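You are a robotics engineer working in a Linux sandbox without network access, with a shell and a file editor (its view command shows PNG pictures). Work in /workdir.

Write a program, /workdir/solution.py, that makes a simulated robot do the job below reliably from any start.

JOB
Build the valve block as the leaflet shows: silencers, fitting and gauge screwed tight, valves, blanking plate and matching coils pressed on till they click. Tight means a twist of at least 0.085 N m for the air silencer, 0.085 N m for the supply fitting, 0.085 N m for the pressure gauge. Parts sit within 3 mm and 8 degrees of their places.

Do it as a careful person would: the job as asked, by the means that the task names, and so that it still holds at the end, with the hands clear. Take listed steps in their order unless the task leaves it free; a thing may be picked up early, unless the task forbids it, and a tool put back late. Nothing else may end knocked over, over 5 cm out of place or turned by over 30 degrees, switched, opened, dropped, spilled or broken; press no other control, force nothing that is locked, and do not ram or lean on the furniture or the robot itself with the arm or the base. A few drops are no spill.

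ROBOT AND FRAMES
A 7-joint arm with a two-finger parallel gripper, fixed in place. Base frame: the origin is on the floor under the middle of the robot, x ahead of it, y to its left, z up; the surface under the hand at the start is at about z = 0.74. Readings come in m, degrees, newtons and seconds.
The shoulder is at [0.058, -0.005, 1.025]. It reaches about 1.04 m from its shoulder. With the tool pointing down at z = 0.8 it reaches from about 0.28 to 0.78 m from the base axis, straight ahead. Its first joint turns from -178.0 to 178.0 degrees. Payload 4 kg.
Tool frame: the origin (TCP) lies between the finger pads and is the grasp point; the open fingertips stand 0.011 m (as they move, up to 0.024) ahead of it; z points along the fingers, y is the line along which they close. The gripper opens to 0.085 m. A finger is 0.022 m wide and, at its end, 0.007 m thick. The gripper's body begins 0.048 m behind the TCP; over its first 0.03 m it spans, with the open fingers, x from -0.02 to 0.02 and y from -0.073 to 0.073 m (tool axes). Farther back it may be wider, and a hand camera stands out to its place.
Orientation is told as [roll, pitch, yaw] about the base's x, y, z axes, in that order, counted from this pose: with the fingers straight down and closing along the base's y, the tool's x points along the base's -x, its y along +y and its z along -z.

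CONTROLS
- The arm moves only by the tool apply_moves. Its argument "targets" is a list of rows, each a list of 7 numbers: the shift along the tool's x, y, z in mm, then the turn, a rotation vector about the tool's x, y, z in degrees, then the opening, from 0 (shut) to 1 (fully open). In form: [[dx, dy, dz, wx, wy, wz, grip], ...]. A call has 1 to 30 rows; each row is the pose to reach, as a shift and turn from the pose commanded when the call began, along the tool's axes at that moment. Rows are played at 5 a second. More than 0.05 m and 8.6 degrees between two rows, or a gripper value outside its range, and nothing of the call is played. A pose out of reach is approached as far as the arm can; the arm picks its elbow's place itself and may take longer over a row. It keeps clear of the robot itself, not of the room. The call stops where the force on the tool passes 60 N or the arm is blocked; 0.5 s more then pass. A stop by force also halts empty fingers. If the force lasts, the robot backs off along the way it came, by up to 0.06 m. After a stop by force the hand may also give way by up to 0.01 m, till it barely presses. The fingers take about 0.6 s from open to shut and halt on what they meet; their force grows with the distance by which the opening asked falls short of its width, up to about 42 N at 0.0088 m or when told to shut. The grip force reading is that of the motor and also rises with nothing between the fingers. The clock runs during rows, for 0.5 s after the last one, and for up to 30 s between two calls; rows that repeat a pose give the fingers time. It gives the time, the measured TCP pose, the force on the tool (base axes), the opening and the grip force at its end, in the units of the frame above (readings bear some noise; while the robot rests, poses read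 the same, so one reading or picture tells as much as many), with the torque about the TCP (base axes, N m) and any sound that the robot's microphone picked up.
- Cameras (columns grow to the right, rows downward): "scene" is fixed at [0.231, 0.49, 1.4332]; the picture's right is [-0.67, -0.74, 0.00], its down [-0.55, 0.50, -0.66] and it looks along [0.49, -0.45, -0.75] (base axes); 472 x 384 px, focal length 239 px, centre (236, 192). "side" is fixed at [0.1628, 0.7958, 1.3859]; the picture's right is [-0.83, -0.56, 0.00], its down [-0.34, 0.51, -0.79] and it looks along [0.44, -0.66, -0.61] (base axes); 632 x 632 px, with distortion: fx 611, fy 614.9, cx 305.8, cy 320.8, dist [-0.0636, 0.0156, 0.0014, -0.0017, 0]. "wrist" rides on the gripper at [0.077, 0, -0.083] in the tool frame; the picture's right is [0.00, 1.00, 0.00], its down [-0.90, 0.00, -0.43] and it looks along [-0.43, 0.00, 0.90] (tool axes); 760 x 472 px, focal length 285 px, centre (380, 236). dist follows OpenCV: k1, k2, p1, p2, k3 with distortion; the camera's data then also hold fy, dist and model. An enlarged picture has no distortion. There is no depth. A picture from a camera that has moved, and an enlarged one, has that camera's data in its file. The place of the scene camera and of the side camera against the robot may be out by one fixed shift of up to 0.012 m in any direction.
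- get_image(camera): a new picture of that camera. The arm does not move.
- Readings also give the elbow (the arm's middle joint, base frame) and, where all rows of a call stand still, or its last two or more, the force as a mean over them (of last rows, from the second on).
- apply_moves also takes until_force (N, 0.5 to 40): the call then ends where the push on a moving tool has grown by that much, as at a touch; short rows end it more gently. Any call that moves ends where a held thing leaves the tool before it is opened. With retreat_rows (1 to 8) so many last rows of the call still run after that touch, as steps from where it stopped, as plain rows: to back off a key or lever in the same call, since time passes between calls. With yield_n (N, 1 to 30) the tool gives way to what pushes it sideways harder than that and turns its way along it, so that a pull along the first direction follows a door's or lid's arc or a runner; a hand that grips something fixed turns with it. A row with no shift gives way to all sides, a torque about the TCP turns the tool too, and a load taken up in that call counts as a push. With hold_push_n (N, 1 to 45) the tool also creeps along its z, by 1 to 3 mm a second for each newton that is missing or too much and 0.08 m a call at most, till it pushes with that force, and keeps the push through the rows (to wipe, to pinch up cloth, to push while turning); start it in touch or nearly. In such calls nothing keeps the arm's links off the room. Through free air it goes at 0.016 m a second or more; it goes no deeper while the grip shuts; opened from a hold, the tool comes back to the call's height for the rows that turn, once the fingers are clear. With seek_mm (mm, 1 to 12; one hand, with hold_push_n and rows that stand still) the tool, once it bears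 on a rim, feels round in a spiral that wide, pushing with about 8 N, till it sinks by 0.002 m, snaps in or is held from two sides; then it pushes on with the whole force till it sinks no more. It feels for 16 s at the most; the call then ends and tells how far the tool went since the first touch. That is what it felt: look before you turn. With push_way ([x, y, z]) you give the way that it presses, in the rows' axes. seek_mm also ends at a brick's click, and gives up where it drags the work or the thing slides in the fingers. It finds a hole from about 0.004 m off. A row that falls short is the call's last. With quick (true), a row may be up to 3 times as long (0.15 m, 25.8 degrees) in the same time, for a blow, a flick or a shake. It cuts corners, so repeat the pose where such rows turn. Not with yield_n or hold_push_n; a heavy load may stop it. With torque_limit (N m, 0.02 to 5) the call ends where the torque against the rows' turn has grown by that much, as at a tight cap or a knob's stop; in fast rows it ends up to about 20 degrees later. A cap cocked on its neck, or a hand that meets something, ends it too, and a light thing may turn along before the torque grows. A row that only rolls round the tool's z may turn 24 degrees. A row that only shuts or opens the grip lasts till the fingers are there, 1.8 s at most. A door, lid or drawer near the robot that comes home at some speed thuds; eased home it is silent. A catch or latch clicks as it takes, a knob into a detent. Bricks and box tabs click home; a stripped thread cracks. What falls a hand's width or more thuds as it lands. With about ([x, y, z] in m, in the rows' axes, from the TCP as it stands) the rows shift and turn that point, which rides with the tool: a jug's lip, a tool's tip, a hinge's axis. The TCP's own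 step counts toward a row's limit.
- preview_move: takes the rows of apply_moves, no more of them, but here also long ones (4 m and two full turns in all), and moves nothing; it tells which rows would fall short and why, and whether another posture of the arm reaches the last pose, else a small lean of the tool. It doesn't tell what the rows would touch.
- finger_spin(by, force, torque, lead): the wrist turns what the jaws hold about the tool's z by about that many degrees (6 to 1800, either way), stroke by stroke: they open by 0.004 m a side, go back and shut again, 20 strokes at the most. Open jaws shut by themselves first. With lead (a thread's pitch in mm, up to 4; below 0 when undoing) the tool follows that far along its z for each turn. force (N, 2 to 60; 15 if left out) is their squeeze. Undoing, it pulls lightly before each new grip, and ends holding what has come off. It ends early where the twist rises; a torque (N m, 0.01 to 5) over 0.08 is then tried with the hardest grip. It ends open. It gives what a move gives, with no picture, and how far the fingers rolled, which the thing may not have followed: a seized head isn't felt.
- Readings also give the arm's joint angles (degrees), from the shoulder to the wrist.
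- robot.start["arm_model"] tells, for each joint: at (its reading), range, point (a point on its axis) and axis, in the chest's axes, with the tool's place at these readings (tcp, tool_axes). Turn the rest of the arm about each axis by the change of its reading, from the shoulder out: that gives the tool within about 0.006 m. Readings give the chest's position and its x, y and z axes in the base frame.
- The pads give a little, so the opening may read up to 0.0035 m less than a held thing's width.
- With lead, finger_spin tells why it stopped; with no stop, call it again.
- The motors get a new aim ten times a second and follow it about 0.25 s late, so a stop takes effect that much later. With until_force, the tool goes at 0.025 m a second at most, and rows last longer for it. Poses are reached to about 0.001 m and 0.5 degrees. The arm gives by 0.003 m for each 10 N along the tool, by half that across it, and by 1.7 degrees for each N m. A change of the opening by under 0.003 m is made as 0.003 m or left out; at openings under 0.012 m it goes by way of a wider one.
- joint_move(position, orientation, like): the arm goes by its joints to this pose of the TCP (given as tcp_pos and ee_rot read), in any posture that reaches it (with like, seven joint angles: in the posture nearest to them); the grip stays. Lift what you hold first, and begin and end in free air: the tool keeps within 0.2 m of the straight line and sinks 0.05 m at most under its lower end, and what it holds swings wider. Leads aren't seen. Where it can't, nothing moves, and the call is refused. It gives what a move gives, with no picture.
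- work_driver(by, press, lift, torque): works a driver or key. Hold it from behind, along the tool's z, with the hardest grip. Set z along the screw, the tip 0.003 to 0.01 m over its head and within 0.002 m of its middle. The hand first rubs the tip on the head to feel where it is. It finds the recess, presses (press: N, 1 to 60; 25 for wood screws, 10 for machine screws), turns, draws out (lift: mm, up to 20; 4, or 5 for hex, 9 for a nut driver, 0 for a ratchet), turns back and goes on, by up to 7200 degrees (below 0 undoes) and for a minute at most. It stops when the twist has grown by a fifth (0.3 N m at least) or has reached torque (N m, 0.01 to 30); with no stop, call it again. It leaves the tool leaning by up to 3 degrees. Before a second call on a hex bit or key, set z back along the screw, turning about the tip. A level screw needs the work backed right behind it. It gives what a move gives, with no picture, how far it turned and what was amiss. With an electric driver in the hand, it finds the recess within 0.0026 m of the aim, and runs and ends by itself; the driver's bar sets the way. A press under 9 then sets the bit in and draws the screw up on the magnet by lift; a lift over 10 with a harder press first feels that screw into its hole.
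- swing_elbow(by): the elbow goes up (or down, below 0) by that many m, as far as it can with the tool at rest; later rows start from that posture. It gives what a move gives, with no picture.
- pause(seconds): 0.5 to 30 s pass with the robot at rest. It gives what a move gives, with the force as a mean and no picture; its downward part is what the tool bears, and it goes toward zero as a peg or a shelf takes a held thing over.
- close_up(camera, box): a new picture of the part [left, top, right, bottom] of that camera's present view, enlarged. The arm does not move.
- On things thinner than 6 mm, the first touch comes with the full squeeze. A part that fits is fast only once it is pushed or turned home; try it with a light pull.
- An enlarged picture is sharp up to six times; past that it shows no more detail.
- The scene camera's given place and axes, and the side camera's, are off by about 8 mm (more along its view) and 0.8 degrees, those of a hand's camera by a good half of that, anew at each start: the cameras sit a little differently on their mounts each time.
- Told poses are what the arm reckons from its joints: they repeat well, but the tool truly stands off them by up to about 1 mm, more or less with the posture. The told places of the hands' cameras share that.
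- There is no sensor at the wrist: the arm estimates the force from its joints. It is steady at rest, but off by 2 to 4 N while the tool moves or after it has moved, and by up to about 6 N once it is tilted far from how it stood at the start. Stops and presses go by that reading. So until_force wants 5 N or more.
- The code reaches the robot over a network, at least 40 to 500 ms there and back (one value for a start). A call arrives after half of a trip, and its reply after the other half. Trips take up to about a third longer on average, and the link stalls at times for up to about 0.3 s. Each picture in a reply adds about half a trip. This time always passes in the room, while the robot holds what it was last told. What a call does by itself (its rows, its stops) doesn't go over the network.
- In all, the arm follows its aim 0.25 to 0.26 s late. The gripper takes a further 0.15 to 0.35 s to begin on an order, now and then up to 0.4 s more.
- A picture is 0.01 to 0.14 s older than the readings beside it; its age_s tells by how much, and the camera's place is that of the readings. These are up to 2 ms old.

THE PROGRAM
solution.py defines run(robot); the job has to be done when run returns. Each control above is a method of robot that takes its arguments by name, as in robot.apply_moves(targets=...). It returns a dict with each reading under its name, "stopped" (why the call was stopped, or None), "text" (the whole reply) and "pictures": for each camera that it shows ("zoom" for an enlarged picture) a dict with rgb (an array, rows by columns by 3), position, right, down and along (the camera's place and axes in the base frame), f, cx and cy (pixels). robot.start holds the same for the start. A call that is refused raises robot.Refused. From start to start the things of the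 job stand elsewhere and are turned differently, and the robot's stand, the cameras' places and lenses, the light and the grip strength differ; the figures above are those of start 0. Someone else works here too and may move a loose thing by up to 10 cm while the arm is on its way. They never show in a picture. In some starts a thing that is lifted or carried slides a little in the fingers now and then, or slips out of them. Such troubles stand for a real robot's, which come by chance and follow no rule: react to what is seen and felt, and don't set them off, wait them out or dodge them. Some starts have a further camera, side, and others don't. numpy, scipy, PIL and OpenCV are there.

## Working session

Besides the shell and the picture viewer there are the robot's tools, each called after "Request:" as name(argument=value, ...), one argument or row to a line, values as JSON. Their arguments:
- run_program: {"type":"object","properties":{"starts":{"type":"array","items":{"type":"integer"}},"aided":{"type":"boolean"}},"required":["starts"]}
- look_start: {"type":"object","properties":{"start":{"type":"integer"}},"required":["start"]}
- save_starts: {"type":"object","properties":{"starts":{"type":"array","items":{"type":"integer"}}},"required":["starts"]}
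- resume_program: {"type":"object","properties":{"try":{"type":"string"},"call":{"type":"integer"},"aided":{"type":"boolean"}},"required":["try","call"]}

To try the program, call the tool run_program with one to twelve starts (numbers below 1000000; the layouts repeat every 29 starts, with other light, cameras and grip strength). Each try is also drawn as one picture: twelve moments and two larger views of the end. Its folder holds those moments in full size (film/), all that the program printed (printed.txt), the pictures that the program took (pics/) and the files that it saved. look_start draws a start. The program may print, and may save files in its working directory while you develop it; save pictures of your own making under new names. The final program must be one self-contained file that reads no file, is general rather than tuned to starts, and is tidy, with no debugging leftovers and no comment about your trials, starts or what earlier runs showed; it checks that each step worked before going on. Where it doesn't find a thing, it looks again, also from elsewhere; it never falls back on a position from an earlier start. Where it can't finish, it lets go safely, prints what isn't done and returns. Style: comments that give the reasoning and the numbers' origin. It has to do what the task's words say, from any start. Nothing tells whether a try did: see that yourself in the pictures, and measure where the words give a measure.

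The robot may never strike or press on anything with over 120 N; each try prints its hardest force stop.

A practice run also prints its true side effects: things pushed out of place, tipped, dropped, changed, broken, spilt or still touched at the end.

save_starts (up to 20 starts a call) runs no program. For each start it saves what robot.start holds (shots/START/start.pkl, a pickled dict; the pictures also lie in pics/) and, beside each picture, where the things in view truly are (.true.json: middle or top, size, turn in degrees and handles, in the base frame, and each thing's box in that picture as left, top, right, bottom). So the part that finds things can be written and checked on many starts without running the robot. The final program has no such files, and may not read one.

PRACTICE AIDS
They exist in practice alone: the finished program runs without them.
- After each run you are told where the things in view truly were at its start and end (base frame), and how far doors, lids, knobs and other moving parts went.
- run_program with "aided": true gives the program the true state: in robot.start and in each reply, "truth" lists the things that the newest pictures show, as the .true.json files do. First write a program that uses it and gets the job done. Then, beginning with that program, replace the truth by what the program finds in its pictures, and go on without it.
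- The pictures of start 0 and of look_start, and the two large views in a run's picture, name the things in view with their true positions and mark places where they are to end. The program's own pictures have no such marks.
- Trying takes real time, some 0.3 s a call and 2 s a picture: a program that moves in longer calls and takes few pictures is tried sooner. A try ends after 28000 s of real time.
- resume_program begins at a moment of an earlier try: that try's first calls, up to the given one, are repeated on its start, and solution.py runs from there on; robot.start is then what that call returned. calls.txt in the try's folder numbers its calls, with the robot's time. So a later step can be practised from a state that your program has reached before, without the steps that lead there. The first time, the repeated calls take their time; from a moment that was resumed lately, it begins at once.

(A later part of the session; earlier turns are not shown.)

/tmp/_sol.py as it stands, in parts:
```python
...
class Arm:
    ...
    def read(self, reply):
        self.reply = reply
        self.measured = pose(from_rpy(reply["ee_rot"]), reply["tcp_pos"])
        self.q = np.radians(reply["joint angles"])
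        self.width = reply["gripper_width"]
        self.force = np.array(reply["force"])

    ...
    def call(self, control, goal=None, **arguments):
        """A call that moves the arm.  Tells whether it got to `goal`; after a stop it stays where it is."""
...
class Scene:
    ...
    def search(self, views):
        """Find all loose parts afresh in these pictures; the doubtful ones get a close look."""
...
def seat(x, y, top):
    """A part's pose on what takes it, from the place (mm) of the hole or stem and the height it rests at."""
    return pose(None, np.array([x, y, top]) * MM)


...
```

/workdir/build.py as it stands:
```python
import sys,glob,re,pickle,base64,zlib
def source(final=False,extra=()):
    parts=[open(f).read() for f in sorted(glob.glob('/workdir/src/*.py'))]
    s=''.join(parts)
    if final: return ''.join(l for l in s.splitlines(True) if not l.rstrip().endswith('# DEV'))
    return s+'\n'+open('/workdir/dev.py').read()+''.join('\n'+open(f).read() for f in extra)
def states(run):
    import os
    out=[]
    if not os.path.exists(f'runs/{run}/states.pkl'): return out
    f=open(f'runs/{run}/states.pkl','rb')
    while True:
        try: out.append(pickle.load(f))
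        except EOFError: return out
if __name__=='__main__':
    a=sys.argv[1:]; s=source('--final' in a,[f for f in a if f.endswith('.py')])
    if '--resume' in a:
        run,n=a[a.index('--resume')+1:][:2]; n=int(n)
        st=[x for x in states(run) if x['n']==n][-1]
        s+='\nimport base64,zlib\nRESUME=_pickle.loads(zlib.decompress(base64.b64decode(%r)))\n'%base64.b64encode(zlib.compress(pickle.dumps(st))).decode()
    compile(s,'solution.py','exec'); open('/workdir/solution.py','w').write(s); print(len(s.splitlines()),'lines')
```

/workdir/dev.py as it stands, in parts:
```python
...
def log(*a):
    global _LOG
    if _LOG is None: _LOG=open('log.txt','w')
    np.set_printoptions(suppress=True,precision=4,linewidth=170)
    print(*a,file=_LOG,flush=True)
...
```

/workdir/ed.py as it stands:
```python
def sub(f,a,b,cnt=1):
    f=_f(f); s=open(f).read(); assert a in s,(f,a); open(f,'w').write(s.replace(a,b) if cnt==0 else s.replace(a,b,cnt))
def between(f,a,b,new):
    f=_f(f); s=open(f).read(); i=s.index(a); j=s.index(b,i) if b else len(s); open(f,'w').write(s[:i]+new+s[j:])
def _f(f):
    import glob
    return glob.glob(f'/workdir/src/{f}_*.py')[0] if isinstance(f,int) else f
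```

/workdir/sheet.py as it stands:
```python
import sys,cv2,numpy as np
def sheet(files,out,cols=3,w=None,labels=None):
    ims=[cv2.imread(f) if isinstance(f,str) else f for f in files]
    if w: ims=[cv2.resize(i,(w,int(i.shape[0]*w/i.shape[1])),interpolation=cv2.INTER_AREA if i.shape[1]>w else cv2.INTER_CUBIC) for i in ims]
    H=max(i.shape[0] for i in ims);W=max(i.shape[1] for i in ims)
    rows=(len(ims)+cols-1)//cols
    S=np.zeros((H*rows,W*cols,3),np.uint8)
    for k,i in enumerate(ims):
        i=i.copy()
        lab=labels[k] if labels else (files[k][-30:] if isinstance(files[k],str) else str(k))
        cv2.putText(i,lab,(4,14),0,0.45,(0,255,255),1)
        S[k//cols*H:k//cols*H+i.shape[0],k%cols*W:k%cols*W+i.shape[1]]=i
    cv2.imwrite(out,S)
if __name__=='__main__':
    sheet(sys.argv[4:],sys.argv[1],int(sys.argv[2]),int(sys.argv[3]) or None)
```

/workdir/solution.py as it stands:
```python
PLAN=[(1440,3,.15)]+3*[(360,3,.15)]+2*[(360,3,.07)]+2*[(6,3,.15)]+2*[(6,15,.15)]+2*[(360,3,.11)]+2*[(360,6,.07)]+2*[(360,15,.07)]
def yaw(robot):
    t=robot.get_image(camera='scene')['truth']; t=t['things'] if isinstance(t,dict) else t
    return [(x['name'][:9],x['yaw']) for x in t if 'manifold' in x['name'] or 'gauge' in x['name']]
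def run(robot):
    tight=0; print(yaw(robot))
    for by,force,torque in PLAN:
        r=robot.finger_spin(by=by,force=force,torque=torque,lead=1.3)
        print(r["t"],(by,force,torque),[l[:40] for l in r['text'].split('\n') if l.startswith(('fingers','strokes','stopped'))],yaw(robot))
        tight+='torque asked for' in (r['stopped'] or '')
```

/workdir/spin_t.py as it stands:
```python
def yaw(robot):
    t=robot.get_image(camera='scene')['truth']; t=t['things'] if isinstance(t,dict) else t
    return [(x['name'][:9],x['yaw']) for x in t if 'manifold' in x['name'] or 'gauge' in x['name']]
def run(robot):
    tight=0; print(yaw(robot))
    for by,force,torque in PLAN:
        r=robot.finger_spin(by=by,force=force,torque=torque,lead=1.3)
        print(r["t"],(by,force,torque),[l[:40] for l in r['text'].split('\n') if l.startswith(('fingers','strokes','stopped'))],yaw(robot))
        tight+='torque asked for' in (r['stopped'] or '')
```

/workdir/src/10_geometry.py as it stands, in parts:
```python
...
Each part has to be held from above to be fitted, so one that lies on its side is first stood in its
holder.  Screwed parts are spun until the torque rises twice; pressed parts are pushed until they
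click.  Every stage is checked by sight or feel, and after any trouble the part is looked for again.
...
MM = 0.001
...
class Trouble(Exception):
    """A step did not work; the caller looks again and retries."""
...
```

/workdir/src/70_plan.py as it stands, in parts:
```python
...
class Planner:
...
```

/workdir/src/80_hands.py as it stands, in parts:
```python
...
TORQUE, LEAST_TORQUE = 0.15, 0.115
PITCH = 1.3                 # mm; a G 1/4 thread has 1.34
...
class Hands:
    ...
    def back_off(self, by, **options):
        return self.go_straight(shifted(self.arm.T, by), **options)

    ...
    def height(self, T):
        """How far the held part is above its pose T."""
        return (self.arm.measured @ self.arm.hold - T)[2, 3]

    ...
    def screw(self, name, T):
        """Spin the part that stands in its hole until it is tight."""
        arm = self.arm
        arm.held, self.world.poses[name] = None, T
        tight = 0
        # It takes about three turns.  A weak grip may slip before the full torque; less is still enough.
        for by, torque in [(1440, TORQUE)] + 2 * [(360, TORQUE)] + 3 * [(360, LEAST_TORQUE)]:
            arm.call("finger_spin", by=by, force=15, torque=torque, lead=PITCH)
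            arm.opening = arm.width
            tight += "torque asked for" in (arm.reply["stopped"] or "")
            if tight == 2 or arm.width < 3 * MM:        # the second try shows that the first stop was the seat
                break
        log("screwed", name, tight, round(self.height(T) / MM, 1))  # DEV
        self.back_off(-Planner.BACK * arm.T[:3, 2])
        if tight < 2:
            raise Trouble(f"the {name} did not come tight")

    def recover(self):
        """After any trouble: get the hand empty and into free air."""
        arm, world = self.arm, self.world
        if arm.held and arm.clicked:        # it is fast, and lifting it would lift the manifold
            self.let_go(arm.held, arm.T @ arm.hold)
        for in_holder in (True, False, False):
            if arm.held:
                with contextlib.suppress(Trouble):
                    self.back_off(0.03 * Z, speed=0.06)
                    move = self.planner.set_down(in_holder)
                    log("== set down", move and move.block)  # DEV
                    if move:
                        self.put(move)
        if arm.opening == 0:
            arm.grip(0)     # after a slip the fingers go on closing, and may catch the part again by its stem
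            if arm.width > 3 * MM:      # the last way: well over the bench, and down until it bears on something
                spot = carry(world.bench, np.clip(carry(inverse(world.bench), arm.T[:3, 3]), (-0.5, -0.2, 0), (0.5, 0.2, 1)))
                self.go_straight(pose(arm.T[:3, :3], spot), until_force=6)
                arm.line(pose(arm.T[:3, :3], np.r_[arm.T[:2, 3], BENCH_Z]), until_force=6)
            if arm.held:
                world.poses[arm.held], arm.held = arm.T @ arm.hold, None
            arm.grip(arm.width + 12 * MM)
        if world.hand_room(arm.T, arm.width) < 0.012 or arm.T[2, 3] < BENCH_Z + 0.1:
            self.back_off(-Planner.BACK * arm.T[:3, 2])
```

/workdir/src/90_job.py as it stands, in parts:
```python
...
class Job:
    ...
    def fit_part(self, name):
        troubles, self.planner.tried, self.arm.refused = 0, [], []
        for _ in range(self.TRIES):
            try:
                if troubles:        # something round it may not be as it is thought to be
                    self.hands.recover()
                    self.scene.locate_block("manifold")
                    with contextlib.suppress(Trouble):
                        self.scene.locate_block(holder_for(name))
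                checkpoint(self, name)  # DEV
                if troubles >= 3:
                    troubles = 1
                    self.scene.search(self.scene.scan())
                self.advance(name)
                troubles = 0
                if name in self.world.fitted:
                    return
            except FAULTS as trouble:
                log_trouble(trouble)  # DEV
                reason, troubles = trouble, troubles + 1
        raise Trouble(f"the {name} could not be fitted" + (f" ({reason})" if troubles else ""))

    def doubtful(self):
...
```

```bash
cd /workdir; python3 - <<'E'
import glob,re,collections
import numpy as np
R=collections.defaultdict(list); odd=[]
for f in sorted(glob.glob('/workdir/runs/0[12][0-9]_start*/log.txt')):
    if f.split('/')[-2][:3]<'013': continue
    L=open(f).read().split('\n'); cur=[]
    for l in L:
        m=re.search(r'finger_spin.*rolled: ([-\d.]+)',l)
        if m: cur.append((float(m[1]),'asked for' in l))
        if l.startswith('screwed'):
            k=next((i for i,c in enumerate(cur) if c[1]),None)
            if k is None: odd.append((f.split('/')[-2],l,cur))
            else:
                tot=sum(c[0] for c in cur[:k+1]); after=sum(c[0] for c in cur[k+1:]); R[l.split()[1]].append((tot,after))
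                if after>6 or not 1000<tot<1130: odd.append((f.split('/')[-2],l,cur))
            cur=[]
for k,v in R.items(): v=np.array(v); print(k,len(v),np.percentile(v[:,0],[0,5,50,95,100]),v[:,1].max())
for o in odd[:12]: print(o)
E
(echo "PLAN=[(1440,15,.115)]+2*[(360,15,.115)]"; cat spin_t.py; echo "    print([k for k in r if 'roll' in k],r.get('fingers rolled'))") > solution.py
```

```text
silencer 175 [1031. 1044. 1066. 1084. 1104.] 17.0
fitting 85 [1036.  1053.  1064.  1075.8 1310. ] 2.0
gauge 84 [1043. 1043. 1059. 1079. 1081.] 2.0
('013_start14', 'screwed silencer 2 2 1.6', [(970.0, False), (96.0, True), (16.0, True)])
('015_start9', 'screwed fitting 0 2.8', [(220.0, False), (0.0, False), (0.0, False), (0.0, False), (0.0, False), (0.0, False)])
('016_start23', 'screwed silencer 1 2 4.2', [(960.0, False), (126.0, True), (13.0, True)])
('017_start27', 'screwed silencer 2 2 2.4', [(980.0, False), (95.0, True), (17.0, True)])
('017_start49', 'screwed fitting 0 3.0', [(150.0, False), (0.0, False), (0.0, False), (0.0, False), (0.0, False), (0.0, False)])
('019_start69', 'screwed silencer 2 2 1.2', [(930.0, False), (143.0, True), (9.0, True)])
('019_start74', 'screwed silencer 1 2 1.5', [(820.0, False), (245.0, True), (13.0, True)])
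('019_start85', 'screwed silencer 1 2 4.9', [(950.0, False), (114.0, True), (16.0, True)])
('019_start85', 'screwed silencer 2 2 3.0', [(920.0, False), (144.0, True), (16.0, True)])
('021_start75', 'screwed silencer 1 2 2.0', [(930.0, False), (135.0, True), (11.0, True)])
('021_start77', 'screwed fitting 2 2.7', [(960.0, False), (350.0, True), (2.0, True)])
('022_start1015', 'screwed silencer 1 2 1.4', [(960.0, False), (119.0, True), (13.0, True)])
```

Request:
resume_program(
  try="027_start3014",
  call=287,
  aided=true,
)

```text
start 3014: the program ran to its end; ended at 955 s after 7 calls; force stops 0; side effects: none; picture: runs/030_start3014/film.png
truly, at the start (base frame, m): valve manifold middle [0.701, 0.012, 0.756], turned -89.0 degrees; air silencer middle [0.704, 0.36, 0.748], turned -52.0 degrees; air silencer middle [0.602, 0.046, 0.748], turned -149.0 degrees; supply fitting middle [0.726, 0.234, 0.749], turned 164.0 degrees; pressure gauge middle [0.543, 0.115, 0.76], turned 148.0 degrees; blue valve middle [0.579, -0.054, 0.75], turned 31.0 degrees; red valve middle [0.535, -0.418, 0.75], turned 142.0 degrees; yellow valve middle [0.493, -0.023, 0.75], turned -122.0 degrees; blanking plate middle [0.681, -0.254, 0.759], turned -86.0 degrees; blue solenoid coil middle [0.774, -0.287, 0.753], turned 133.0 degrees; red solenoid coil middle [0.517, -0.141, 0.753], turned 134.0 degrees; yellow solenoid coil middle [0.577, -0.18, 0.753], turned -53.0 degrees; fitting holder middle [0.643, 0.26, 0.747], turned -90.0 degrees; valve block leaflet middle [0.864, 0.013, 0.873], turned -90.0 degrees
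truly, at the end (base frame, m): valve manifold middle [0.701, 0.013, 0.756], turned -89.0 degrees; air silencer middle [0.727, 0.123, 0.785], turned 94.0 degrees; air silencer middle [0.675, 0.122, 0.785], turned 32.0 degrees; supply fitting middle [0.675, 0.072, 0.782], turned -179.0 degrees; pressure gauge middle [0.725, 0.073, 0.79], turned 120.0 degrees; blue valve middle [0.579, -0.054, 0.75], turned 31.0 degrees; red valve middle [0.535, -0.418, 0.75], turned 142.0 degrees; yellow valve middle [0.493, -0.023, 0.75], turned -122.0 degrees; blanking plate middle [0.681, -0.254, 0.759], turned -86.0 degrees; blue solenoid coil middle [0.774, -0.287, 0.753], turned 133.0 degrees; red solenoid coil middle [0.517, -0.141, 0.753], turned 134.0 degrees; yellow solenoid coil middle [0.577, -0.18, 0.753], turned -53.0 degrees; valve block leaflet middle [0.864, 0.013, 0.873], turned -90.0 degrees; fitting holder middle [0.642, 0.26, 0.747], turned -90.0 degrees; valve holder middle [0.683, -0.277, 0.747], turned -86.0 degrees
[('valve man', -89.0), ('pressure ', 113.0)]
915.5 (1440, 15, 0.115) ['fingers rolled: 1010.0', 'strokes: 6'] [('valve man', -89.0), ('pressure ', -177.0)]
940.8 (360, 15, 0.115) ['fingers rolled: 42.0', 'strokes: 2', 'stopped: the twist at the wrist rose to '] [('valve man', -89.0), ('pressure ', 122.0)]
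953.9 (360, 15, 0.115) ['fingers rolled: 0.0', 'strokes: 2', 'stopped: the twist at the wrist rose to '] [('valve man', -89.0), ('pressure ', 120.0)]
['fingers rolled'] 0.0
```

```bash
cd /workdir; python3 - <<'E'
from ed import *
s=open('src/80_hands.py').read()
a=s.index('        tight = 0\n'); b=s.index('    def recover(self):')
s=s[:a]+'''        stops = rolled = 0
        # It takes about three turns.  A weak grip may slip before the full torque; less is still enough.
        for by, torque in [(1440, TORQUE)] + 2 * [(360, TORQUE)] + 3 * [(360, LEAST_TORQUE)]:
            arm.call("finger_spin", by=by, force=15, torque=torque, lead=PITCH)
            arm.opening = arm.width
            stops += "torque asked for" in (arm.reply["stopped"] or "")
            rolled += arm.reply.get("fingers rolled", 0)
            # A second stop shows that the first was the seat.  On the wide gauge every stop drags the
            # light manifold round by some degrees, so there the full count of turns is proof enough.
            tight = stops >= (1 if name == "gauge" and rolled > 1000 else 2)
            if tight or arm.width < 3 * MM:
                break
        log("screwed", name, stops, round(self.height(T) / MM, 1))  # DEV
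        self.back_off(-Planner.BACK * arm.T[:3, 2])
        if not tight:
            raise Trouble(f"the {name} did not come tight")

'''+s[b:]
open('src/80_hands.py','w').write(s)
s=open('build.py').read()
print([l for l in s.split('\n') if 'torque rises' in l])
E
grep -n "torque rises twice" src/*.py; sed -i 's/Screwed parts are spun until the torque rises twice; pressed parts are pushed until they/Screwed parts are spun until the torque is reached; pressed parts are pushed until they/' src/10_geometry.py; python3 build.py --final; python3 -m py_compile solution.py; head -7 solution.py; grep -n "def screw" -A22 solution.py; cp solution.py keep/final_b.py; md5sum solution.py; python3 -c "print([n%29 for n in (4002,4003,4005,4007,4010,4014,4019,4026,4029,4021)])"
```

```text
[]
src/10_geometry.py:6:holder.  Screwed parts are spun until the torque rises twice; pressed parts are pushed until they
2185 lines
"""Builds the valve block from the loose parts on the bench, in the leaflet's order.

All seeing is done with the wrist camera.  Models of the things are fitted to the edges in enlarged
pictures, and the camera's true seat on the hand is measured on the manifold and the two holders.
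Each part has to be held from above to be fitted, so one that lies on its side is first stood in its
holder.  Screwed parts are spun until the torque is reached; pressed parts are pushed until they
click.  Every stage is checked by sight or feel, and after any trouble the part is looked for again.
1990:    def screw(self, name, T):
1991-        """Spin the part that stands in its hole until it is tight."""
1992-        arm = self.arm
1993-        arm.held, self.world.poses[name] = None, T
1994-        stops = rolled = 0
1995-        # It takes about three turns.  A weak grip may slip before the full torque; less is still enough.
1996-        for by, torque in [(1440, TORQUE)] + 2 * [(360, TORQUE)] + 3 * [(360, LEAST_TORQUE)]:
1997-            arm.call("finger_spin", by=by, force=15, torque=torque, lead=PITCH)
1998-            arm.opening = arm.width
1999-            stops += "torque asked for" in (arm.reply["stopped"] or "")
2000-            rolled += arm.reply.get("fingers rolled", 0)
2001-            # A second stop shows that the first was the seat.  On the wide gauge every stop drags the
2002-            # light manifold round by some degrees, so there the full count of turns is proof enough.
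2003-            tight = stops >= (1 if name == "gauge" and rolled > 1000 else 2)
2004-            if tight or arm.width < 3 * MM:
2005-                break
2006-        self.back_off(-Planner.BACK * arm.T[:3, 2])
2007-        if not tight:
2008-            raise Trouble(f"the {name} did not come tight")
2009-
2010-    def recover(self):
2011-        """After any trouble: get the hand empty and into free air."""
2012-        arm, world = self.arm, self.world
b54daef7af437b2d52d4330a083a3978  solution.py
[0, 1, 3, 5, 8, 12, 17, 24, 27, 19]
```

```bash
cd /workdir; python3 - <<'E'
from ed import *
sub(90,'''                reason, troubles = trouble, troubles + 1
        raise Trouble(f"the {name} could not be fitted" + (f" ({reason})" if troubles else ""))
''','''                print(f"Looking again: {trouble}.")
                troubles += 1
        raise Trouble(f"the {name} could not be fitted")
''')
E
python3 build.py --final; python3 -m py_compile solution.py; grep -n "def fit_part" -A22 solution.py; cp solution.py keep/final_b.py; md5sum solution.py
```

```text
2186 lines
2130:    def fit_part(self, name):
2131-        troubles, self.planner.tried, self.arm.refused = 0, [], []
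2132-        for _ in range(self.TRIES):
2133-            try:
2134-                if troubles:        # something round it may not be as it is thought to be
2135-                    self.hands.recover()
2136-                    self.scene.locate_block("manifold")
2137-                    with contextlib.suppress(Trouble):
2138-                        self.scene.locate_block(holder_for(name))
2139-                if troubles >= 3:
2140-                    troubles = 1
2141-                    self.scene.search(self.scene.scan())
2142-                self.advance(name)
2143-                troubles = 0
2144-                if name in self.world.fitted:
2145-                    return
2146-            except FAULTS as trouble:
2147-                print(f"Looking again: {trouble}.")
2148-                troubles += 1
2149-        raise Trouble(f"the {name} could not be fitted")
2150-
2151-    def doubtful(self):
2152-        """The parts that do not sit right, seen from three sides and, if need be, from close by.
ea735d48d9e0bfac27f1ec4bb6ca98c8  solution.py
```

Request:
run_program(
  starts=[4002,4003,4005,4007,4010,4014,4019,4021,4026,4029],
)

```text
start 4002: the program ran to its end; ended at 1481 s after 635 calls; force stops 0; side effects: none; picture: runs/031_start4002/film.png
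truly, at the start (base frame, m): valve manifold middle [0.631, 0.19, 0.756], turned 46.0 degrees; air silencer middle [0.612, 0.355, 0.748], turned -112.0 degrees; air silencer middle [0.648, 0.559, 0.748], turned 143.0 degrees; supply fitting middle [0.548, 0.348, 0.749], turned 96.0 degrees; pressure gauge middle [0.566, 0.559, 0.76], turned -76.0 degrees; blue valve middle [0.743, -0.219, 0.75], turned -105.0 degrees; red valve middle [0.625, -0.168, 0.751], turned -139.0 degrees; yellow valve middle [0.862, -0.08, 0.75], turned 175.0 degrees; blanking plate middle [0.678, -0.022, 0.759], turned -90.0 degrees; blue solenoid coil middle [0.563, -0.062, 0.753], turned -53.0 degrees; red solenoid coil middle [0.536, 0.024, 0.753], turned 11.0 degrees; yellow solenoid coil middle [0.593, 0.022, 0.753], turned 118.0 degrees; valve holder middle [0.678, -0.045, 0.747], turned -90.0 degrees
truly, at the end (base frame, m): valve manifold middle [0.631, 0.191, 0.756], turned 46.0 degrees; air silencer middle [0.572, 0.095, 0.785], turned 46.0 degrees; air silencer middle [0.535, 0.131, 0.785], turned 46.0 degrees; supply fitting middle [0.607, 0.131, 0.782], turned 46.0 degrees; pressure gauge middle [0.571, 0.166, 0.79], turned 133.0 degrees; blue valve middle [0.621, 0.182, 0.797], turned 46.0 degrees; red valve middle [0.649, 0.211, 0.797], turned 46.0 degrees; yellow valve middle [0.677, 0.24, 0.797], turned 46.0 degrees; blanking plate middle [0.705, 0.268, 0.776], turned -134.0 degrees; blue solenoid coil middle [0.606, 0.198, 0.815], turned -30.0 degrees; red solenoid coil middle [0.634, 0.226, 0.815], turned 30.0 degrees; yellow solenoid coil middle [0.662, 0.255, 0.815], turned 121.0 degrees; valve holder middle [0.678, -0.045, 0.747], turned -90.0 degrees; valve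 block leaflet middle [0.867, 0.22, 0.873], turned -90.0 degrees
The valve block is built.

start 4003: the program ran to its end; ended at 1881 s after 847 calls; force stops 0; side effects: none; picture: runs/031_start4003/film.png
truly, at the start (base frame, m): valve manifold middle [0.697, 0.125, 0.756], turned 85.0 degrees; air silencer middle [0.55, 0.505, 0.748], turned -169.0 degrees; air silencer middle [0.846, 0.408, 0.748], turned 58.0 degrees; supply fitting middle [0.6, 0.272, 0.749], turned 7.0 degrees; pressure gauge middle [0.699, 0.513, 0.76], turned 73.0 degrees; blue valve middle [0.686, -0.324, 0.75], turned -94.0 degrees; red valve middle [0.571, -0.057, 0.75], turned 35.0 degrees; yellow valve middle [0.556, 0.122, 0.75], turned 33.0 degrees; blanking plate middle [0.793, -0.189, 0.752], turned 149.0 degrees; blue solenoid coil middle [0.541, -0.163, 0.753], turned 22.0 degrees; red solenoid coil middle [0.604, -0.261, 0.753], turned 154.0 degrees; yellow solenoid coil middle [0.548, -0.261, 0.753], turned 73.0 degrees; fitting holder middle [0.643, 0.36, 0.747], turned -90.0 degrees
truly, at the end (base frame, m): valve manifold middle [0.698, 0.126, 0.756], turned 85.0 degrees; air silencer middle [0.662, 0.018, 0.785], turned -3.0 degrees; air silencer middle [0.713, 0.014, 0.785], turned -151.0 degrees; supply fitting middle [0.718, 0.064, 0.782], turned 24.0 degrees; pressure gauge middle [0.668, 0.068, 0.79], turned 106.0 degrees; blue valve middle [0.696, 0.113, 0.797], turned 85.0 degrees; red valve middle [0.7, 0.153, 0.797], turned 85.0 degrees; yellow valve middle [0.703, 0.193, 0.797], turned 85.0 degrees; blanking plate middle [0.706, 0.232, 0.776], turned 85.0 degrees; blue solenoid coil middle [0.674, 0.115, 0.815], turned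 41.0 degrees; red solenoid coil middle [0.678, 0.155, 0.815], turned 152.0 degrees; yellow solenoid coil middle [0.681, 0.195, 0.815], turned 100.0 degrees; valve block leaflet middle [0.872, 0.141, 0.873], turned -90.0 degrees; valve holder middle [0.678, -0.145, 0.747], turned -90.0 degrees; fitting holder middle [0.643, 0.36, 0.747], turned -90.0 degrees
Looking again: the silencer 2 is not as it was.
Looking again: the silencer 2 slipped out of the fingers.
Looking again: the fitting slipped out of the fingers.
Looking again: the fitting slipped out of the fingers.
Looking again: the plate slipped out of the fingers.
The valve block is built.

start 4005: the program ran to its end; ended at 1354 s after 561 calls; force stops 0; side effects: none; picture: runs/031_start4005/film.png
truly, at the start (base frame, m): valve manifold middle [0.648, 0.02, 0.756], turned -90.0 degrees; air silencer middle [0.668, 0.277, 0.748], turned -177.0 degrees; air silencer middle [0.718, 0.324, 0.748], turned -36.0 degrees; supply fitting middle [0.511, 0.227, 0.749], turned 165.0 degrees; pressure gauge middle [0.797, 0.332, 0.76], turned -11.0 degrees; blue valve middle [0.624, -0.16, 0.779], turned -45.0 degrees; red valve middle [0.545, -0.22, 0.773], turned -4.0 degrees; yellow valve middle [0.527, 0.126, 0.75], turned -95.0 degrees; blanking plate middle [0.503, -0.058, 0.752], turned -39.0 degrees; blue solenoid coil middle [0.524, -0.418, 0.753], turned -148.0 degrees; red solenoid coil middle [0.738, -0.3, 0.753], turned -89.0 degrees; yellow solenoid coil middle [0.561, 0.04, 0.753], turned 96.0 degrees; valve holder middle [0.631, -0.243, 0.747], turned -89.0 degrees; valve block leaflet middle [0.819, 0.018, 0.873], turned -88.0 degrees
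truly, at the end (base frame, m): valve manifold middle [0.648, 0.021, 0.756], turned -91.0 degrees; air silencer middle [0.677, 0.131, 0.785], turned 30.0 degrees; air silencer middle [0.625, 0.131, 0.785], turned 29.0 degrees; supply fitting middle [0.624, 0.081, 0.782], turned -1.0 degrees; pressure gauge middle [0.674, 0.081, 0.79], turned 97.0 degrees; blue valve middle [0.65, 0.034, 0.796], turned -91.0 degrees; red valve middle [0.65, -0.006, 0.796], turned -91.0 degrees; yellow valve middle [0.649, -0.046, 0.796], turned -91.0 degrees; blanking plate middle [0.648, -0.086, 0.776], turned -91.0 degrees; blue solenoid coil middle [0.672, 0.034, 0.815], turned -122.0 degrees; red solenoid coil middle [0.672, -0.006, 0.815], turned -136.0 degrees; yellow solenoid coil middle [0.671, -0.046, 0.815], turned 71.0 degrees; fitting holder middle [0.592, 0.26, 0.747], turned -89.0 degrees; valve block leaflet middle [0.819, 0.018, 0.873], turned -88.0 degrees
The valve block is built.

start 4007: the program ran to its end; ended at 2424 s after 1272 calls; force stops 0; side effects: vb gauge on the floor; picture: runs/031_start4007/film.png
truly, at the start (base frame, m): valve manifold middle [0.412, 0.5, 0.756], turned -44.0 degrees; air silencer middle [0.232, 0.52, 0.748], turned 85.0 degrees; air silencer middle [0.307, 0.417, 0.748], turned -84.0 degrees; supply fitting middle [0.151, 0.753, 0.749], turned 57.0 degrees; pressure gauge middle [0.232, 0.713, 0.76], turned 153.0 degrees; blue valve middle [0.669, 0.188, 0.754], turned -64.0 degrees; red valve middle [0.576, 0.09, 0.75], turned 62.0 degrees; yellow valve middle [0.642, 0.326, 0.755], turned 63.0 degrees; blanking plate middle [0.367, 0.393, 0.752], turned -40.0 degrees; blue solenoid coil middle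 [0.228, 0.431, 0.753], turned 141.0 degrees; red solenoid coil middle [0.459, 0.24, 0.753], turned 144.0 degrees; yellow solenoid coil middle [0.378, 0.316, 0.753], turned -159.0 degrees; valve holder middle [0.6, 0.273, 0.747], turned -36.0 degrees
truly, at the end (base frame, m): valve manifold middle [0.412, 0.5, 0.756], turned -44.0 degrees; air silencer middle [0.352, 0.596, 0.785], turned 85.0 degrees; air silencer middle [0.316, 0.559, 0.785], turned 171.0 degrees; supply fitting middle [0.352, 0.524, 0.782], turned -134.0 degrees; pressure gauge middle [-0.12, 0.466, 0.016], turned -43.0 degrees; blue valve middle [0.669, 0.188, 0.754], turned -64.0 degrees; red valve middle [0.576, 0.09, 0.75], turned 62.0 degrees; yellow valve middle [0.642, 0.326, 0.755], turned 63.0 degrees; blanking plate middle [0.367, 0.393, 0.752], turned -40.0 degrees; blue solenoid coil middle [0.228, 0.431, 0.753], turned 141.0 degrees; red solenoid coil middle [0.459, 0.24, 0.753], turned 144.0 degrees; yellow solenoid coil middle [0.378, 0.316, 0.753], turned -159.0 degrees; fitting holder middle [0.2, 0.638, 0.747], turned -45.0 degrees; valve block leaflet middle [0.516, 0.642, 0.873], turned -47.0 degrees
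Looking again: the gauge slipped out of the fingers.
Looking again: the gauge was not found.
Looking again: the gauge was not found.
Looking again: the gauge was not found.
Looking again: the gauge was not found.
Looking again: the gauge was not found.
Looking again: the gauge was not found.
Looking again: the gauge was not found.
Looking again: the gauge was not found.
Looking again: the gauge was not found.
Looking again: the gauge was not found.
Looking again: the gauge was not found.
Looking again: the gauge was not found.
Giving up: the gauge could not be fitted.
Not done: gauge, blue valve, red valve, yellow valve, plate, blue coil, red coil, yellow coil

start 4010: the program ran to its end; ended at 1416 s after 577 calls; force stops 0; side effects: none; picture: runs/031_start4010/film.png
truly, at the start (base frame, m): valve manifold middle [0.649, 0.119, 0.756], turned -92.0 degrees; air silencer middle [0.479, 0.131, 0.748], turned 108.0 degrees; air silencer middle [0.465, 0.059, 0.748], turned 7.0 degrees; supply fitting middle [0.544, 0.476, 0.749], turned 53.0 degrees; pressure gauge middle [0.512, 0.214, 0.76], turned 155.0 degrees; blue valve middle [0.511, -0.253, 0.75], turned -52.0 degrees; red valve middle [0.53, -0.133, 0.75], turned 57.0 degrees; yellow valve middle [0.637, -0.34, 0.75], turned -62.0 degrees; blanking plate middle [0.778, -0.2, 0.752], turned 148.0 degrees; blue solenoid coil middle [0.488, -0.008, 0.753], turned 37.0 degrees; red solenoid coil middle [0.554, 0.108, 0.753], turned -149.0 degrees; yellow solenoid coil middle [0.568, 0.029, 0.753], turned 6.0 degrees; valve holder middle [0.628, -0.145, 0.747], turned -90.0 degrees
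truly, at the end (base frame, m): valve manifold middle [0.651, 0.119, 0.756], turned -92.0 degrees; air silencer middle [0.682, 0.228, 0.785], turned 122.0 degrees; air silencer middle [0.63, 0.229, 0.785], turned 119.0 degrees; supply fitting middle [0.628, 0.179, 0.782], turned -1.0 degrees; pressure gauge middle [0.678, 0.178, 0.79], turned -146.0 degrees; blue valve middle [0.653, 0.132, 0.797], turned -92.0 degrees; red valve middle [0.652, 0.092, 0.797], turned -92.0 degrees; yellow valve middle [0.651, 0.052, 0.797], turned -92.0 degrees; blanking plate middle [0.65, 0.012, 0.776], turned 89.0 degrees; blue solenoid coil middle [0.675, 0.131, 0.815], turned 25.0 degrees; red solenoid coil middle [0.674, 0.091, 0.815], turned -177.0 degrees; yellow solenoid coil middle [0.673, 0.051, 0.815], turned -49.0 degrees; valve block leaflet middle [0.816, 0.098, 0.873], turned -91.0 degrees; valve holder middle [0.628, -0.146, 0.747], turned -90.0 degrees; fitting holder middle [0.593, 0.36, 0.747], turned -90.0 degrees
The valve block is built.

start 4014: the program ran to its end; ended at 1671 s after 652 calls; force stops 0; side effects: none; picture: runs/031_start4014/film.png
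truly, at the start (base frame, m): valve manifold middle [0.592, 0.34, 0.756], turned -91.0 degrees; air silencer middle [0.523, 0.667, 0.748], turned 162.0 degrees; air silencer middle [0.473, 0.681, 0.748], turned -7.0 degrees; supply fitting middle [0.434, 0.544, 0.749], turned -77.0 degrees; pressure gauge middle [0.485, 0.398, 0.76], turned 9.0 degrees; blue valve middle [0.42, 0.312, 0.75], turned -175.0 degrees; red valve middle [0.723, -0.066, 0.75], turned 74.0 degrees; yellow valve middle [0.659, 0.031, 0.755], turned -12.0 degrees; blanking plate middle [0.498, 0.14, 0.752], turned -176.0 degrees; blue solenoid coil middle [0.642, -0.12, 0.753], turned 69.0 degrees; red solenoid coil middle [0.496, -0.001, 0.753], turned -88.0 degrees; yellow solenoid coil middle [0.409, -0.028, 0.753], turned -52.0 degrees; fitting holder middle [0.543, 0.56, 0.747], turned -90.0 degrees
truly, at the end (base frame, m): valve manifold middle [0.591, 0.34, 0.756], turned -94.0 degrees; air silencer middle [0.574, 0.451, 0.785], turned 148.0 degrees; air silencer middle [0.626, 0.448, 0.785], turned 60.0 degrees; supply fitting middle [0.571, 0.402, 0.782], turned -63.0 degrees; pressure gauge middle [0.621, 0.398, 0.79], turned -164.0 degrees; blue valve middle [0.594, 0.353, 0.796], turned -94.0 degrees; red valve middle [0.592, 0.313, 0.797], turned -94.0 degrees; yellow valve middle [0.589, 0.273, 0.797], turned -94.0 degrees; blanking plate middle [0.586, 0.233, 0.776], turned -94.0 degrees; blue solenoid coil middle [0.616, 0.352, 0.815], turned 130.0 degrees; red solenoid coil middle [0.614, 0.312, 0.815], turned -64.0 degrees; yellow solenoid coil middle [0.611, 0.272, 0.815], turned 5.0 degrees; valve holder middle [0.599, 0.045, 0.747], turned -99.0 degrees; valve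 block leaflet middle [0.774, 0.344, 0.873], turned -90.0 degrees
Looking again: the fitting did not come tight.
The valve block is built.

start 4019: the program ran to its end; ended at 1514 s after 718 calls; force stops 0; side effects: none; picture: runs/031_start4019/film.png
truly, at the start (base frame, m): valve manifold middle [0.557, 0.225, 0.756], turned -45.0 degrees; air silencer middle [0.447, 0.501, 0.748], turned 162.0 degrees; air silencer middle [0.304, 0.249, 0.748], turned 80.0 degrees; supply fitting middle [0.412, 0.527, 0.749], turned 34.0 degrees; pressure gauge middle [0.409, 0.211, 0.76], turned -9.0 degrees; blue valve middle [0.43, 0.107, 0.75], turned -168.0 degrees; red valve middle [0.729, -0.077, 0.752], turned -130.0 degrees; yellow valve middle [0.557, 0.032, 0.75], turned 24.0 degrees; blanking plate middle [0.935, -0.021, 0.752], turned 106.0 degrees; blue solenoid coil middle [0.763, -0.171, 0.753], turned -57.0 degrees; red solenoid coil middle [0.655, -0.042, 0.753], turned 119.0 degrees; yellow solenoid coil middle [0.475, -0.009, 0.753], turned -89.0 degrees; fitting holder middle [0.342, 0.356, 0.747], turned -45.0 degrees; valve block leaflet middle [0.71, 0.317, 0.873], turned -45.0 degrees
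truly, at the end (base frame, m): valve manifold middle [0.557, 0.225, 0.756], turned -45.0 degrees; air silencer middle [0.462, 0.285, 0.785], turned -105.0 degrees; air silencer middle [0.498, 0.322, 0.785], turned -101.0 degrees; supply fitting middle [0.497, 0.249, 0.782], turned -134.0 degrees; pressure gauge middle [0.533, 0.285, 0.79], turned 100.0 degrees; blue valve middle [0.549, 0.235, 0.796], turned -45.0 degrees; red valve middle [0.578, 0.207, 0.796], turned -45.0 degrees; yellow valve middle [0.606, 0.179, 0.797], turned -45.0 degrees; blanking plate middle [0.634, 0.15, 0.776], turned 135.0 degrees; blue solenoid coil middle [0.565, 0.251, 0.815], turned -47.0 degrees; red solenoid coil middle [0.593, 0.223, 0.815], turned 158.0 degrees; yellow solenoid coil middle [0.622, 0.194, 0.815], turned -79.0 degrees; fitting holder middle [0.342, 0.355, 0.747], turned -45.0 degrees; valve block leaflet middle [0.71, 0.317, 0.873], turned -45.0 degrees; valve holder middle [0.718, 0.032, 0.747], turned -46.0 degrees
Looking again: the blue valve is not as it was.
Looking again: the blue valve did not go into its place.
The valve block is built.

start 4021: the program ran to its end; ended at 1431 s after 614 calls; force stops 0; side effects: none; picture: runs/031_start4021/film.png
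truly, at the start (base frame, m): valve manifold middle [0.688, 0.101, 0.756], turned -85.0 degrees; air silencer middle [0.727, 0.325, 0.748], turned 37.0 degrees; air silencer middle [0.61, 0.426, 0.748], turned -127.0 degrees; supply fitting middle [0.665, 0.37, 0.749], turned 102.0 degrees; pressure gauge middle [0.57, 0.063, 0.76], turned 175.0 degrees; blue valve middle [0.819, -0.308, 0.75], turned -73.0 degrees; red valve middle [0.547, -0.334, 0.75], turned -89.0 degrees; yellow valve middle [0.545, -0.139, 0.75], turned 166.0 degrees; blanking plate middle [0.503, 0.097, 0.752], turned -3.0 degrees; blue solenoid coil middle [0.621, -0.355, 0.753], turned 9.0 degrees; red solenoid coil middle [0.521, -0.033, 0.753], turned -171.0 degrees; yellow solenoid coil middle [0.572, -0.048, 0.753], turned 155.0 degrees
truly, at the end (base frame, m): valve manifold middle [0.683, 0.101, 0.756], turned -84.0 degrees; air silencer middle [0.647, 0.208, 0.785], turned 126.0 degrees; air silencer middle [0.699, 0.213, 0.785], turned 36.0 degrees; supply fitting middle [0.652, 0.158, 0.782], turned 95.0 degrees; pressure gauge middle [0.702, 0.163, 0.79], turned -148.0 degrees; blue valve middle [0.684, 0.114, 0.797], turned -84.0 degrees; red valve middle [0.688, 0.074, 0.797], turned -84.0 degrees; yellow valve middle [0.692, 0.034, 0.797], turned -84.0 degrees; blanking plate middle [0.695, -0.006, 0.776], turned 96.0 degrees; blue solenoid coil middle [0.705, 0.116, 0.815], turned 50.0 degrees; red solenoid coil middle [0.71, 0.076, 0.815], turned -162.0 degrees; yellow solenoid coil middle [0.714, 0.036, 0.815], turned 166.0 degrees; valve holder middle [0.677, -0.193, 0.747], turned -90.0 degrees; valve block leaflet middle [0.867, 0.042, 0.873], turned -90.0 degrees
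The valve block is built.

start 4026: the program ran to its end; ended at 1595 s after 730 calls; force stops 0; side effects: none; picture: runs/031_start4026/film.png
truly, at the start (base frame, m): valve manifold middle [0.748, 0.053, 0.756], turned -85.0 degrees; air silencer middle [0.768, 0.359, 0.748], turned 42.0 degrees; air silencer middle [0.638, 0.003, 0.748], turned -103.0 degrees; supply fitting middle [0.609, 0.26, 0.749], turned -144.0 degrees; pressure gauge middle [0.652, 0.395, 0.76], turned 156.0 degrees; blue valve middle [0.899, -0.22, 0.75], turned -31.0 degrees; red valve middle [0.617, -0.107, 0.75], turned 120.0 degrees; yellow valve middle [0.834, -0.356, 0.75], turned -158.0 degrees; blanking plate middle [0.598, 0.105, 0.752], turned 128.0 degrees; blue solenoid coil middle [0.591, -0.309, 0.753], turned 50.0 degrees; red solenoid coil middle [0.579, -0.226, 0.753], turned 121.0 degrees; yellow solenoid coil middle [0.65, -0.25, 0.753], turned -29.0 degrees; fitting holder middle [0.693, 0.31, 0.747], turned -90.0 degrees
truly, at the end (base frame, m): valve manifold middle [0.743, 0.058, 0.756], turned -85.0 degrees; air silencer middle [0.709, 0.165, 0.785], turned 125.0 degrees; air silencer middle [0.761, 0.17, 0.785], turned 103.0 degrees; supply fitting middle [0.713, 0.116, 0.782], turned 5.0 degrees; pressure gauge middle [0.763, 0.12, 0.79], turned -105.0 degrees; blue valve middle [0.744, 0.071, 0.797], turned -85.0 degrees; red valve middle [0.747, 0.031, 0.797], turned -85.0 degrees; yellow valve middle [0.75, -0.009, 0.797], turned -85.0 degrees; blanking plate middle [0.753, -0.049, 0.776], turned 95.0 degrees; blue solenoid coil middle [0.766, 0.073, 0.815], turned 111.0 degrees; red solenoid coil middle [0.769, 0.033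, 0.815], turned 98.0 degrees; yellow solenoid coil middle [0.772, -0.007, 0.815], turned 4.0 degrees; valve block leaflet middle [0.917, 0.07, 0.873], turned -90.0 degrees; valve holder middle [0.728, -0.195, 0.747], turned -90.0 degrees
Looking again: the silencer 2 is not as it was.
Looking again: the blue valve slipped out of the fingers.
Looking again: the yellow valve slipped out of the fingers.
The valve block is built.

start 4029: the program ran to its end; ended at 1539 s after 643 calls; force stops 0; side effects: none; picture: runs/031_start4029/film.png
truly, at the start (base frame, m): valve manifold middle [0.701, 0.012, 0.756], turned -89.0 degrees; air silencer middle [0.704, 0.36, 0.748], turned -52.0 degrees; air silencer middle [0.602, 0.046, 0.748], turned -149.0 degrees; supply fitting middle [0.726, 0.234, 0.749], turned 164.0 degrees; pressure gauge middle [0.543, 0.115, 0.76], turned 148.0 degrees; blue valve middle [0.579, -0.054, 0.75], turned 31.0 degrees; red valve middle [0.535, -0.418, 0.75], turned 142.0 degrees; yellow valve middle [0.493, -0.023, 0.75], turned -122.0 degrees; blanking plate middle [0.681, -0.254, 0.759], turned -86.0 degrees; blue solenoid coil middle [0.774, -0.287, 0.753], turned 133.0 degrees; red solenoid coil middle [0.517, -0.141, 0.753], turned 134.0 degrees; yellow solenoid coil middle [0.577, -0.18, 0.753], turned -53.0 degrees; valve holder middle [0.683, -0.277, 0.747], turned -86.0 degrees
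truly, at the end (base frame, m): valve manifold middle [0.699, 0.013, 0.756], turned -92.0 degrees; air silencer middle [0.678, 0.124, 0.785], turned 58.0 degrees; air silencer middle [0.73, 0.122, 0.785], turned 118.0 degrees; supply fitting middle [0.676, 0.074, 0.782], turned 179.0 degrees; pressure gauge middle [0.726, 0.072, 0.79], turned 109.0 degrees; blue valve middle [0.701, 0.026, 0.796], turned -92.0 degrees; red valve middle [0.7, -0.014, 0.796], turned -92.0 degrees; yellow valve middle [0.699, -0.054, 0.797], turned -92.0 degrees; blanking plate middle [0.697, -0.094, 0.776], turned -92.0 degrees; blue solenoid coil middle [0.723, 0.025, 0.815], turned 132.0 degrees; red solenoid coil middle [0.722, -0.015, 0.815], turned 158.0 degrees; yellow solenoid coil middle [0.721, -0.055, 0.815], turned -23.0 degrees; valve block leaflet middle [0.864, 0.013, 0.873], turned -90.0 degrees; valve holder middle [0.679, -0.277, 0.747], turned -86.0 degrees
Looking again: the yellow coil is not as it was.
The valve block is built.
```

```bash
cd /workdir; grep -n finger_spin runs/031_start4007/calls.txt | tail -1; awk '$1>=238 && $1<=275' runs/031_start4007/calls.txt | tr '\n' ';'; ls runs/031_start4007/pics | wc -l; ls runs/031_start4007/pics | sed -n 1,3p; ls runs/031_start4007/film
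```

```text
209:209 649.7 s finger_spin
238 696.1 s close_up;239 698.5 s joint_move;240 698.6 s close_up;241 703.1 s apply_moves;242 705.3 s joint_move;243 705.4 s close_up;244 706.4 s apply_moves;245 707.9 s apply_moves;246 709.9 s apply_moves;247 711.1 s apply_moves;248 712.2 s joint_move;249 712.6 s apply_moves;250 713.4 s apply_moves;251 717.1 s apply_moves;252 719.0 s apply_moves;253 720.0 s apply_moves;254 721.8 s joint_move;255 723.4 s joint_move;256 723.5 s close_up;257 726.1 s joint_move;258 727.4 s joint_move;259 727.5 s close_up;260 730.6 s joint_move;261 730.7 s close_up;262 733.1 s joint_move;263 733.2 s close_up;264 736.0 s joint_move;265 736.1 s close_up;266 739.1 s joint_move;267 739.3 s close_up;268 743.6 s joint_move;269 746.0 s joint_move;270 746.1 s close_up;271 748.4 s joint_move;272 748.5 s close_up;273 751.0 s joint_move;274 751.1 s close_up;275 753.9 s joint_move;1176
000_scene.json
000_scene.png
000_side.json
00_0s.png
01_39s.png
02_100s.png
03_167s.png
04_329s.png
05_505s.png
06_748s.png
07_1077s.png
08_1419s.png
09_1796s.png
10_2109s.png
11_2424s.png
```

```bash
cd /workdir; cat stop.py; ls runs/031_start4007/pics | grep -n "^24[0-9]\|^25[0-9]\|^26[0-3]" | grep png | tr '\n' ' '; python3 sheet.py v/a.png 3 420 $(ls runs/031_start4007/pics/*.png | sed -n '72,80p'); ls runs/031_start4007/pics/*.png | sed -n '72,80p' | xargs -n1 basename | tr '\n' ' '; awk '$1<=243 && /close_up/' runs/031_start4007/calls.txt | wc -l
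```

```text
_b=Job.fit_part
def _fp(self,name):
    if name not in ONLY: raise Trouble('stop here')
    return _b(self,name)
Job.fit_part=_fp
ONLY=('silencer 2',)
456:246_zoom.png 458:248_zoom.png 460:251_zoom.png 462:255_zoom.png 464:260_zoom.png 1068_zoom.png 1069_zoom.png 1075_zoom.png 1077_zoom.png 1081_zoom.png 1083_zoom.png 1087_zoom.png 1089_zoom.png 108_zoom.png 68
```

```bash
cd /workdir; ls runs/031_start4007/pics/*zoom.png | xargs -n1 basename | sort -n | sed -n '64,73p' | tr '\n' ' '; python3 sheet.py v/a.png 3 400 $(ls runs/031_start4007/pics/*zoom.png | xargs -n1 basename | sort -n | sed -n '66,68p' | sed 's#^#runs/031_start4007/pics/#'); echo "ONLY=('silencer 1','silencer 2','fitting','gauge'); Job.TRIES=5" > only.py; cat stop.py only.py > stop2.py; python3 build.py stop2.py
```

```text
260_zoom.png 268_zoom.png 274_zoom.png 276_zoom.png 279_zoom.png 293_zoom.png 296_zoom.png 298_zoom.png 300_zoom.png 302_zoom.png 2263 lines
```

View /workdir/v/a.png

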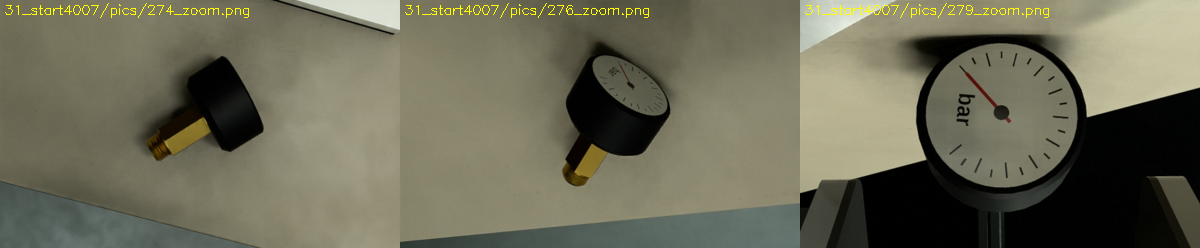

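Request:
run_program(
  starts=[4007],
)

```text
start 4007: the program ran to its end; ended at 895 s after 294 calls; force stops 0; side effects: none; picture: runs/032_start4007/film.png
truly, at the start (base frame, m): valve manifold middle [0.412, 0.5, 0.756], turned -44.0 degrees; air silencer middle [0.232, 0.52, 0.748], turned 85.0 degrees; air silencer middle [0.307, 0.417, 0.748], turned -84.0 degrees; supply fitting middle [0.151, 0.753, 0.749], turned 57.0 degrees; pressure gauge middle [0.232, 0.713, 0.76], turned 153.0 degrees; blue valve middle [0.669, 0.188, 0.754], turned -64.0 degrees; red valve middle [0.576, 0.09, 0.75], turned 62.0 degrees; yellow valve middle [0.642, 0.326, 0.755], turned 63.0 degrees; blanking plate middle [0.367, 0.393, 0.752], turned -40.0 degrees; blue solenoid coil middle [0.228, 0.431, 0.753], turned 141.0 degrees; red solenoid coil middle [0.459, 0.24, 0.753], turned 144.0 degrees; yellow solenoid coil middle [0.378, 0.316, 0.753], turned -159.0 degrees; valve holder middle [0.6, 0.273, 0.747], turned -36.0 degrees
truly, at the end (base frame, m): valve manifold middle [0.41, 0.5, 0.756], turned -46.0 degrees; air silencer middle [0.353, 0.597, 0.785], turned 50.0 degrees; air silencer middle [0.316, 0.561, 0.785], turned 170.0 degrees; supply fitting middle [0.351, 0.525, 0.782], turned 54.0 degrees; pressure gauge middle [0.386, 0.56, 0.79], turned -21.0 degrees; blue valve middle [0.669, 0.188, 0.754], turned -64.0 degrees; red valve middle [0.576, 0.09, 0.75], turned 62.0 degrees; yellow valve middle [0.642, 0.326, 0.755], turned 63.0 degrees; blanking plate middle [0.367, 0.393, 0.752], turned -40.0 degrees; blue solenoid coil middle [0.228, 0.431, 0.753], turned 141.0 degrees; red solenoid coil middle [0.459,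 0.24, 0.753], turned 144.0 degrees; yellow solenoid coil middle [0.378, 0.316, 0.753], turned -159.0 degrees; valve block leaflet middle [0.516, 0.642, 0.873], turned -47.0 degrees; fitting holder middle [0.198, 0.64, 0.747], turned -46.0 degrees; valve holder middle [0.6, 0.273, 0.747], turned -36.0 degrees
Looking again: the gauge slipped out of the fingers.
Giving up: stop here.
Not done: blue valve, red valve, yellow valve, plate, blue coil, red coil, yellow coil
```

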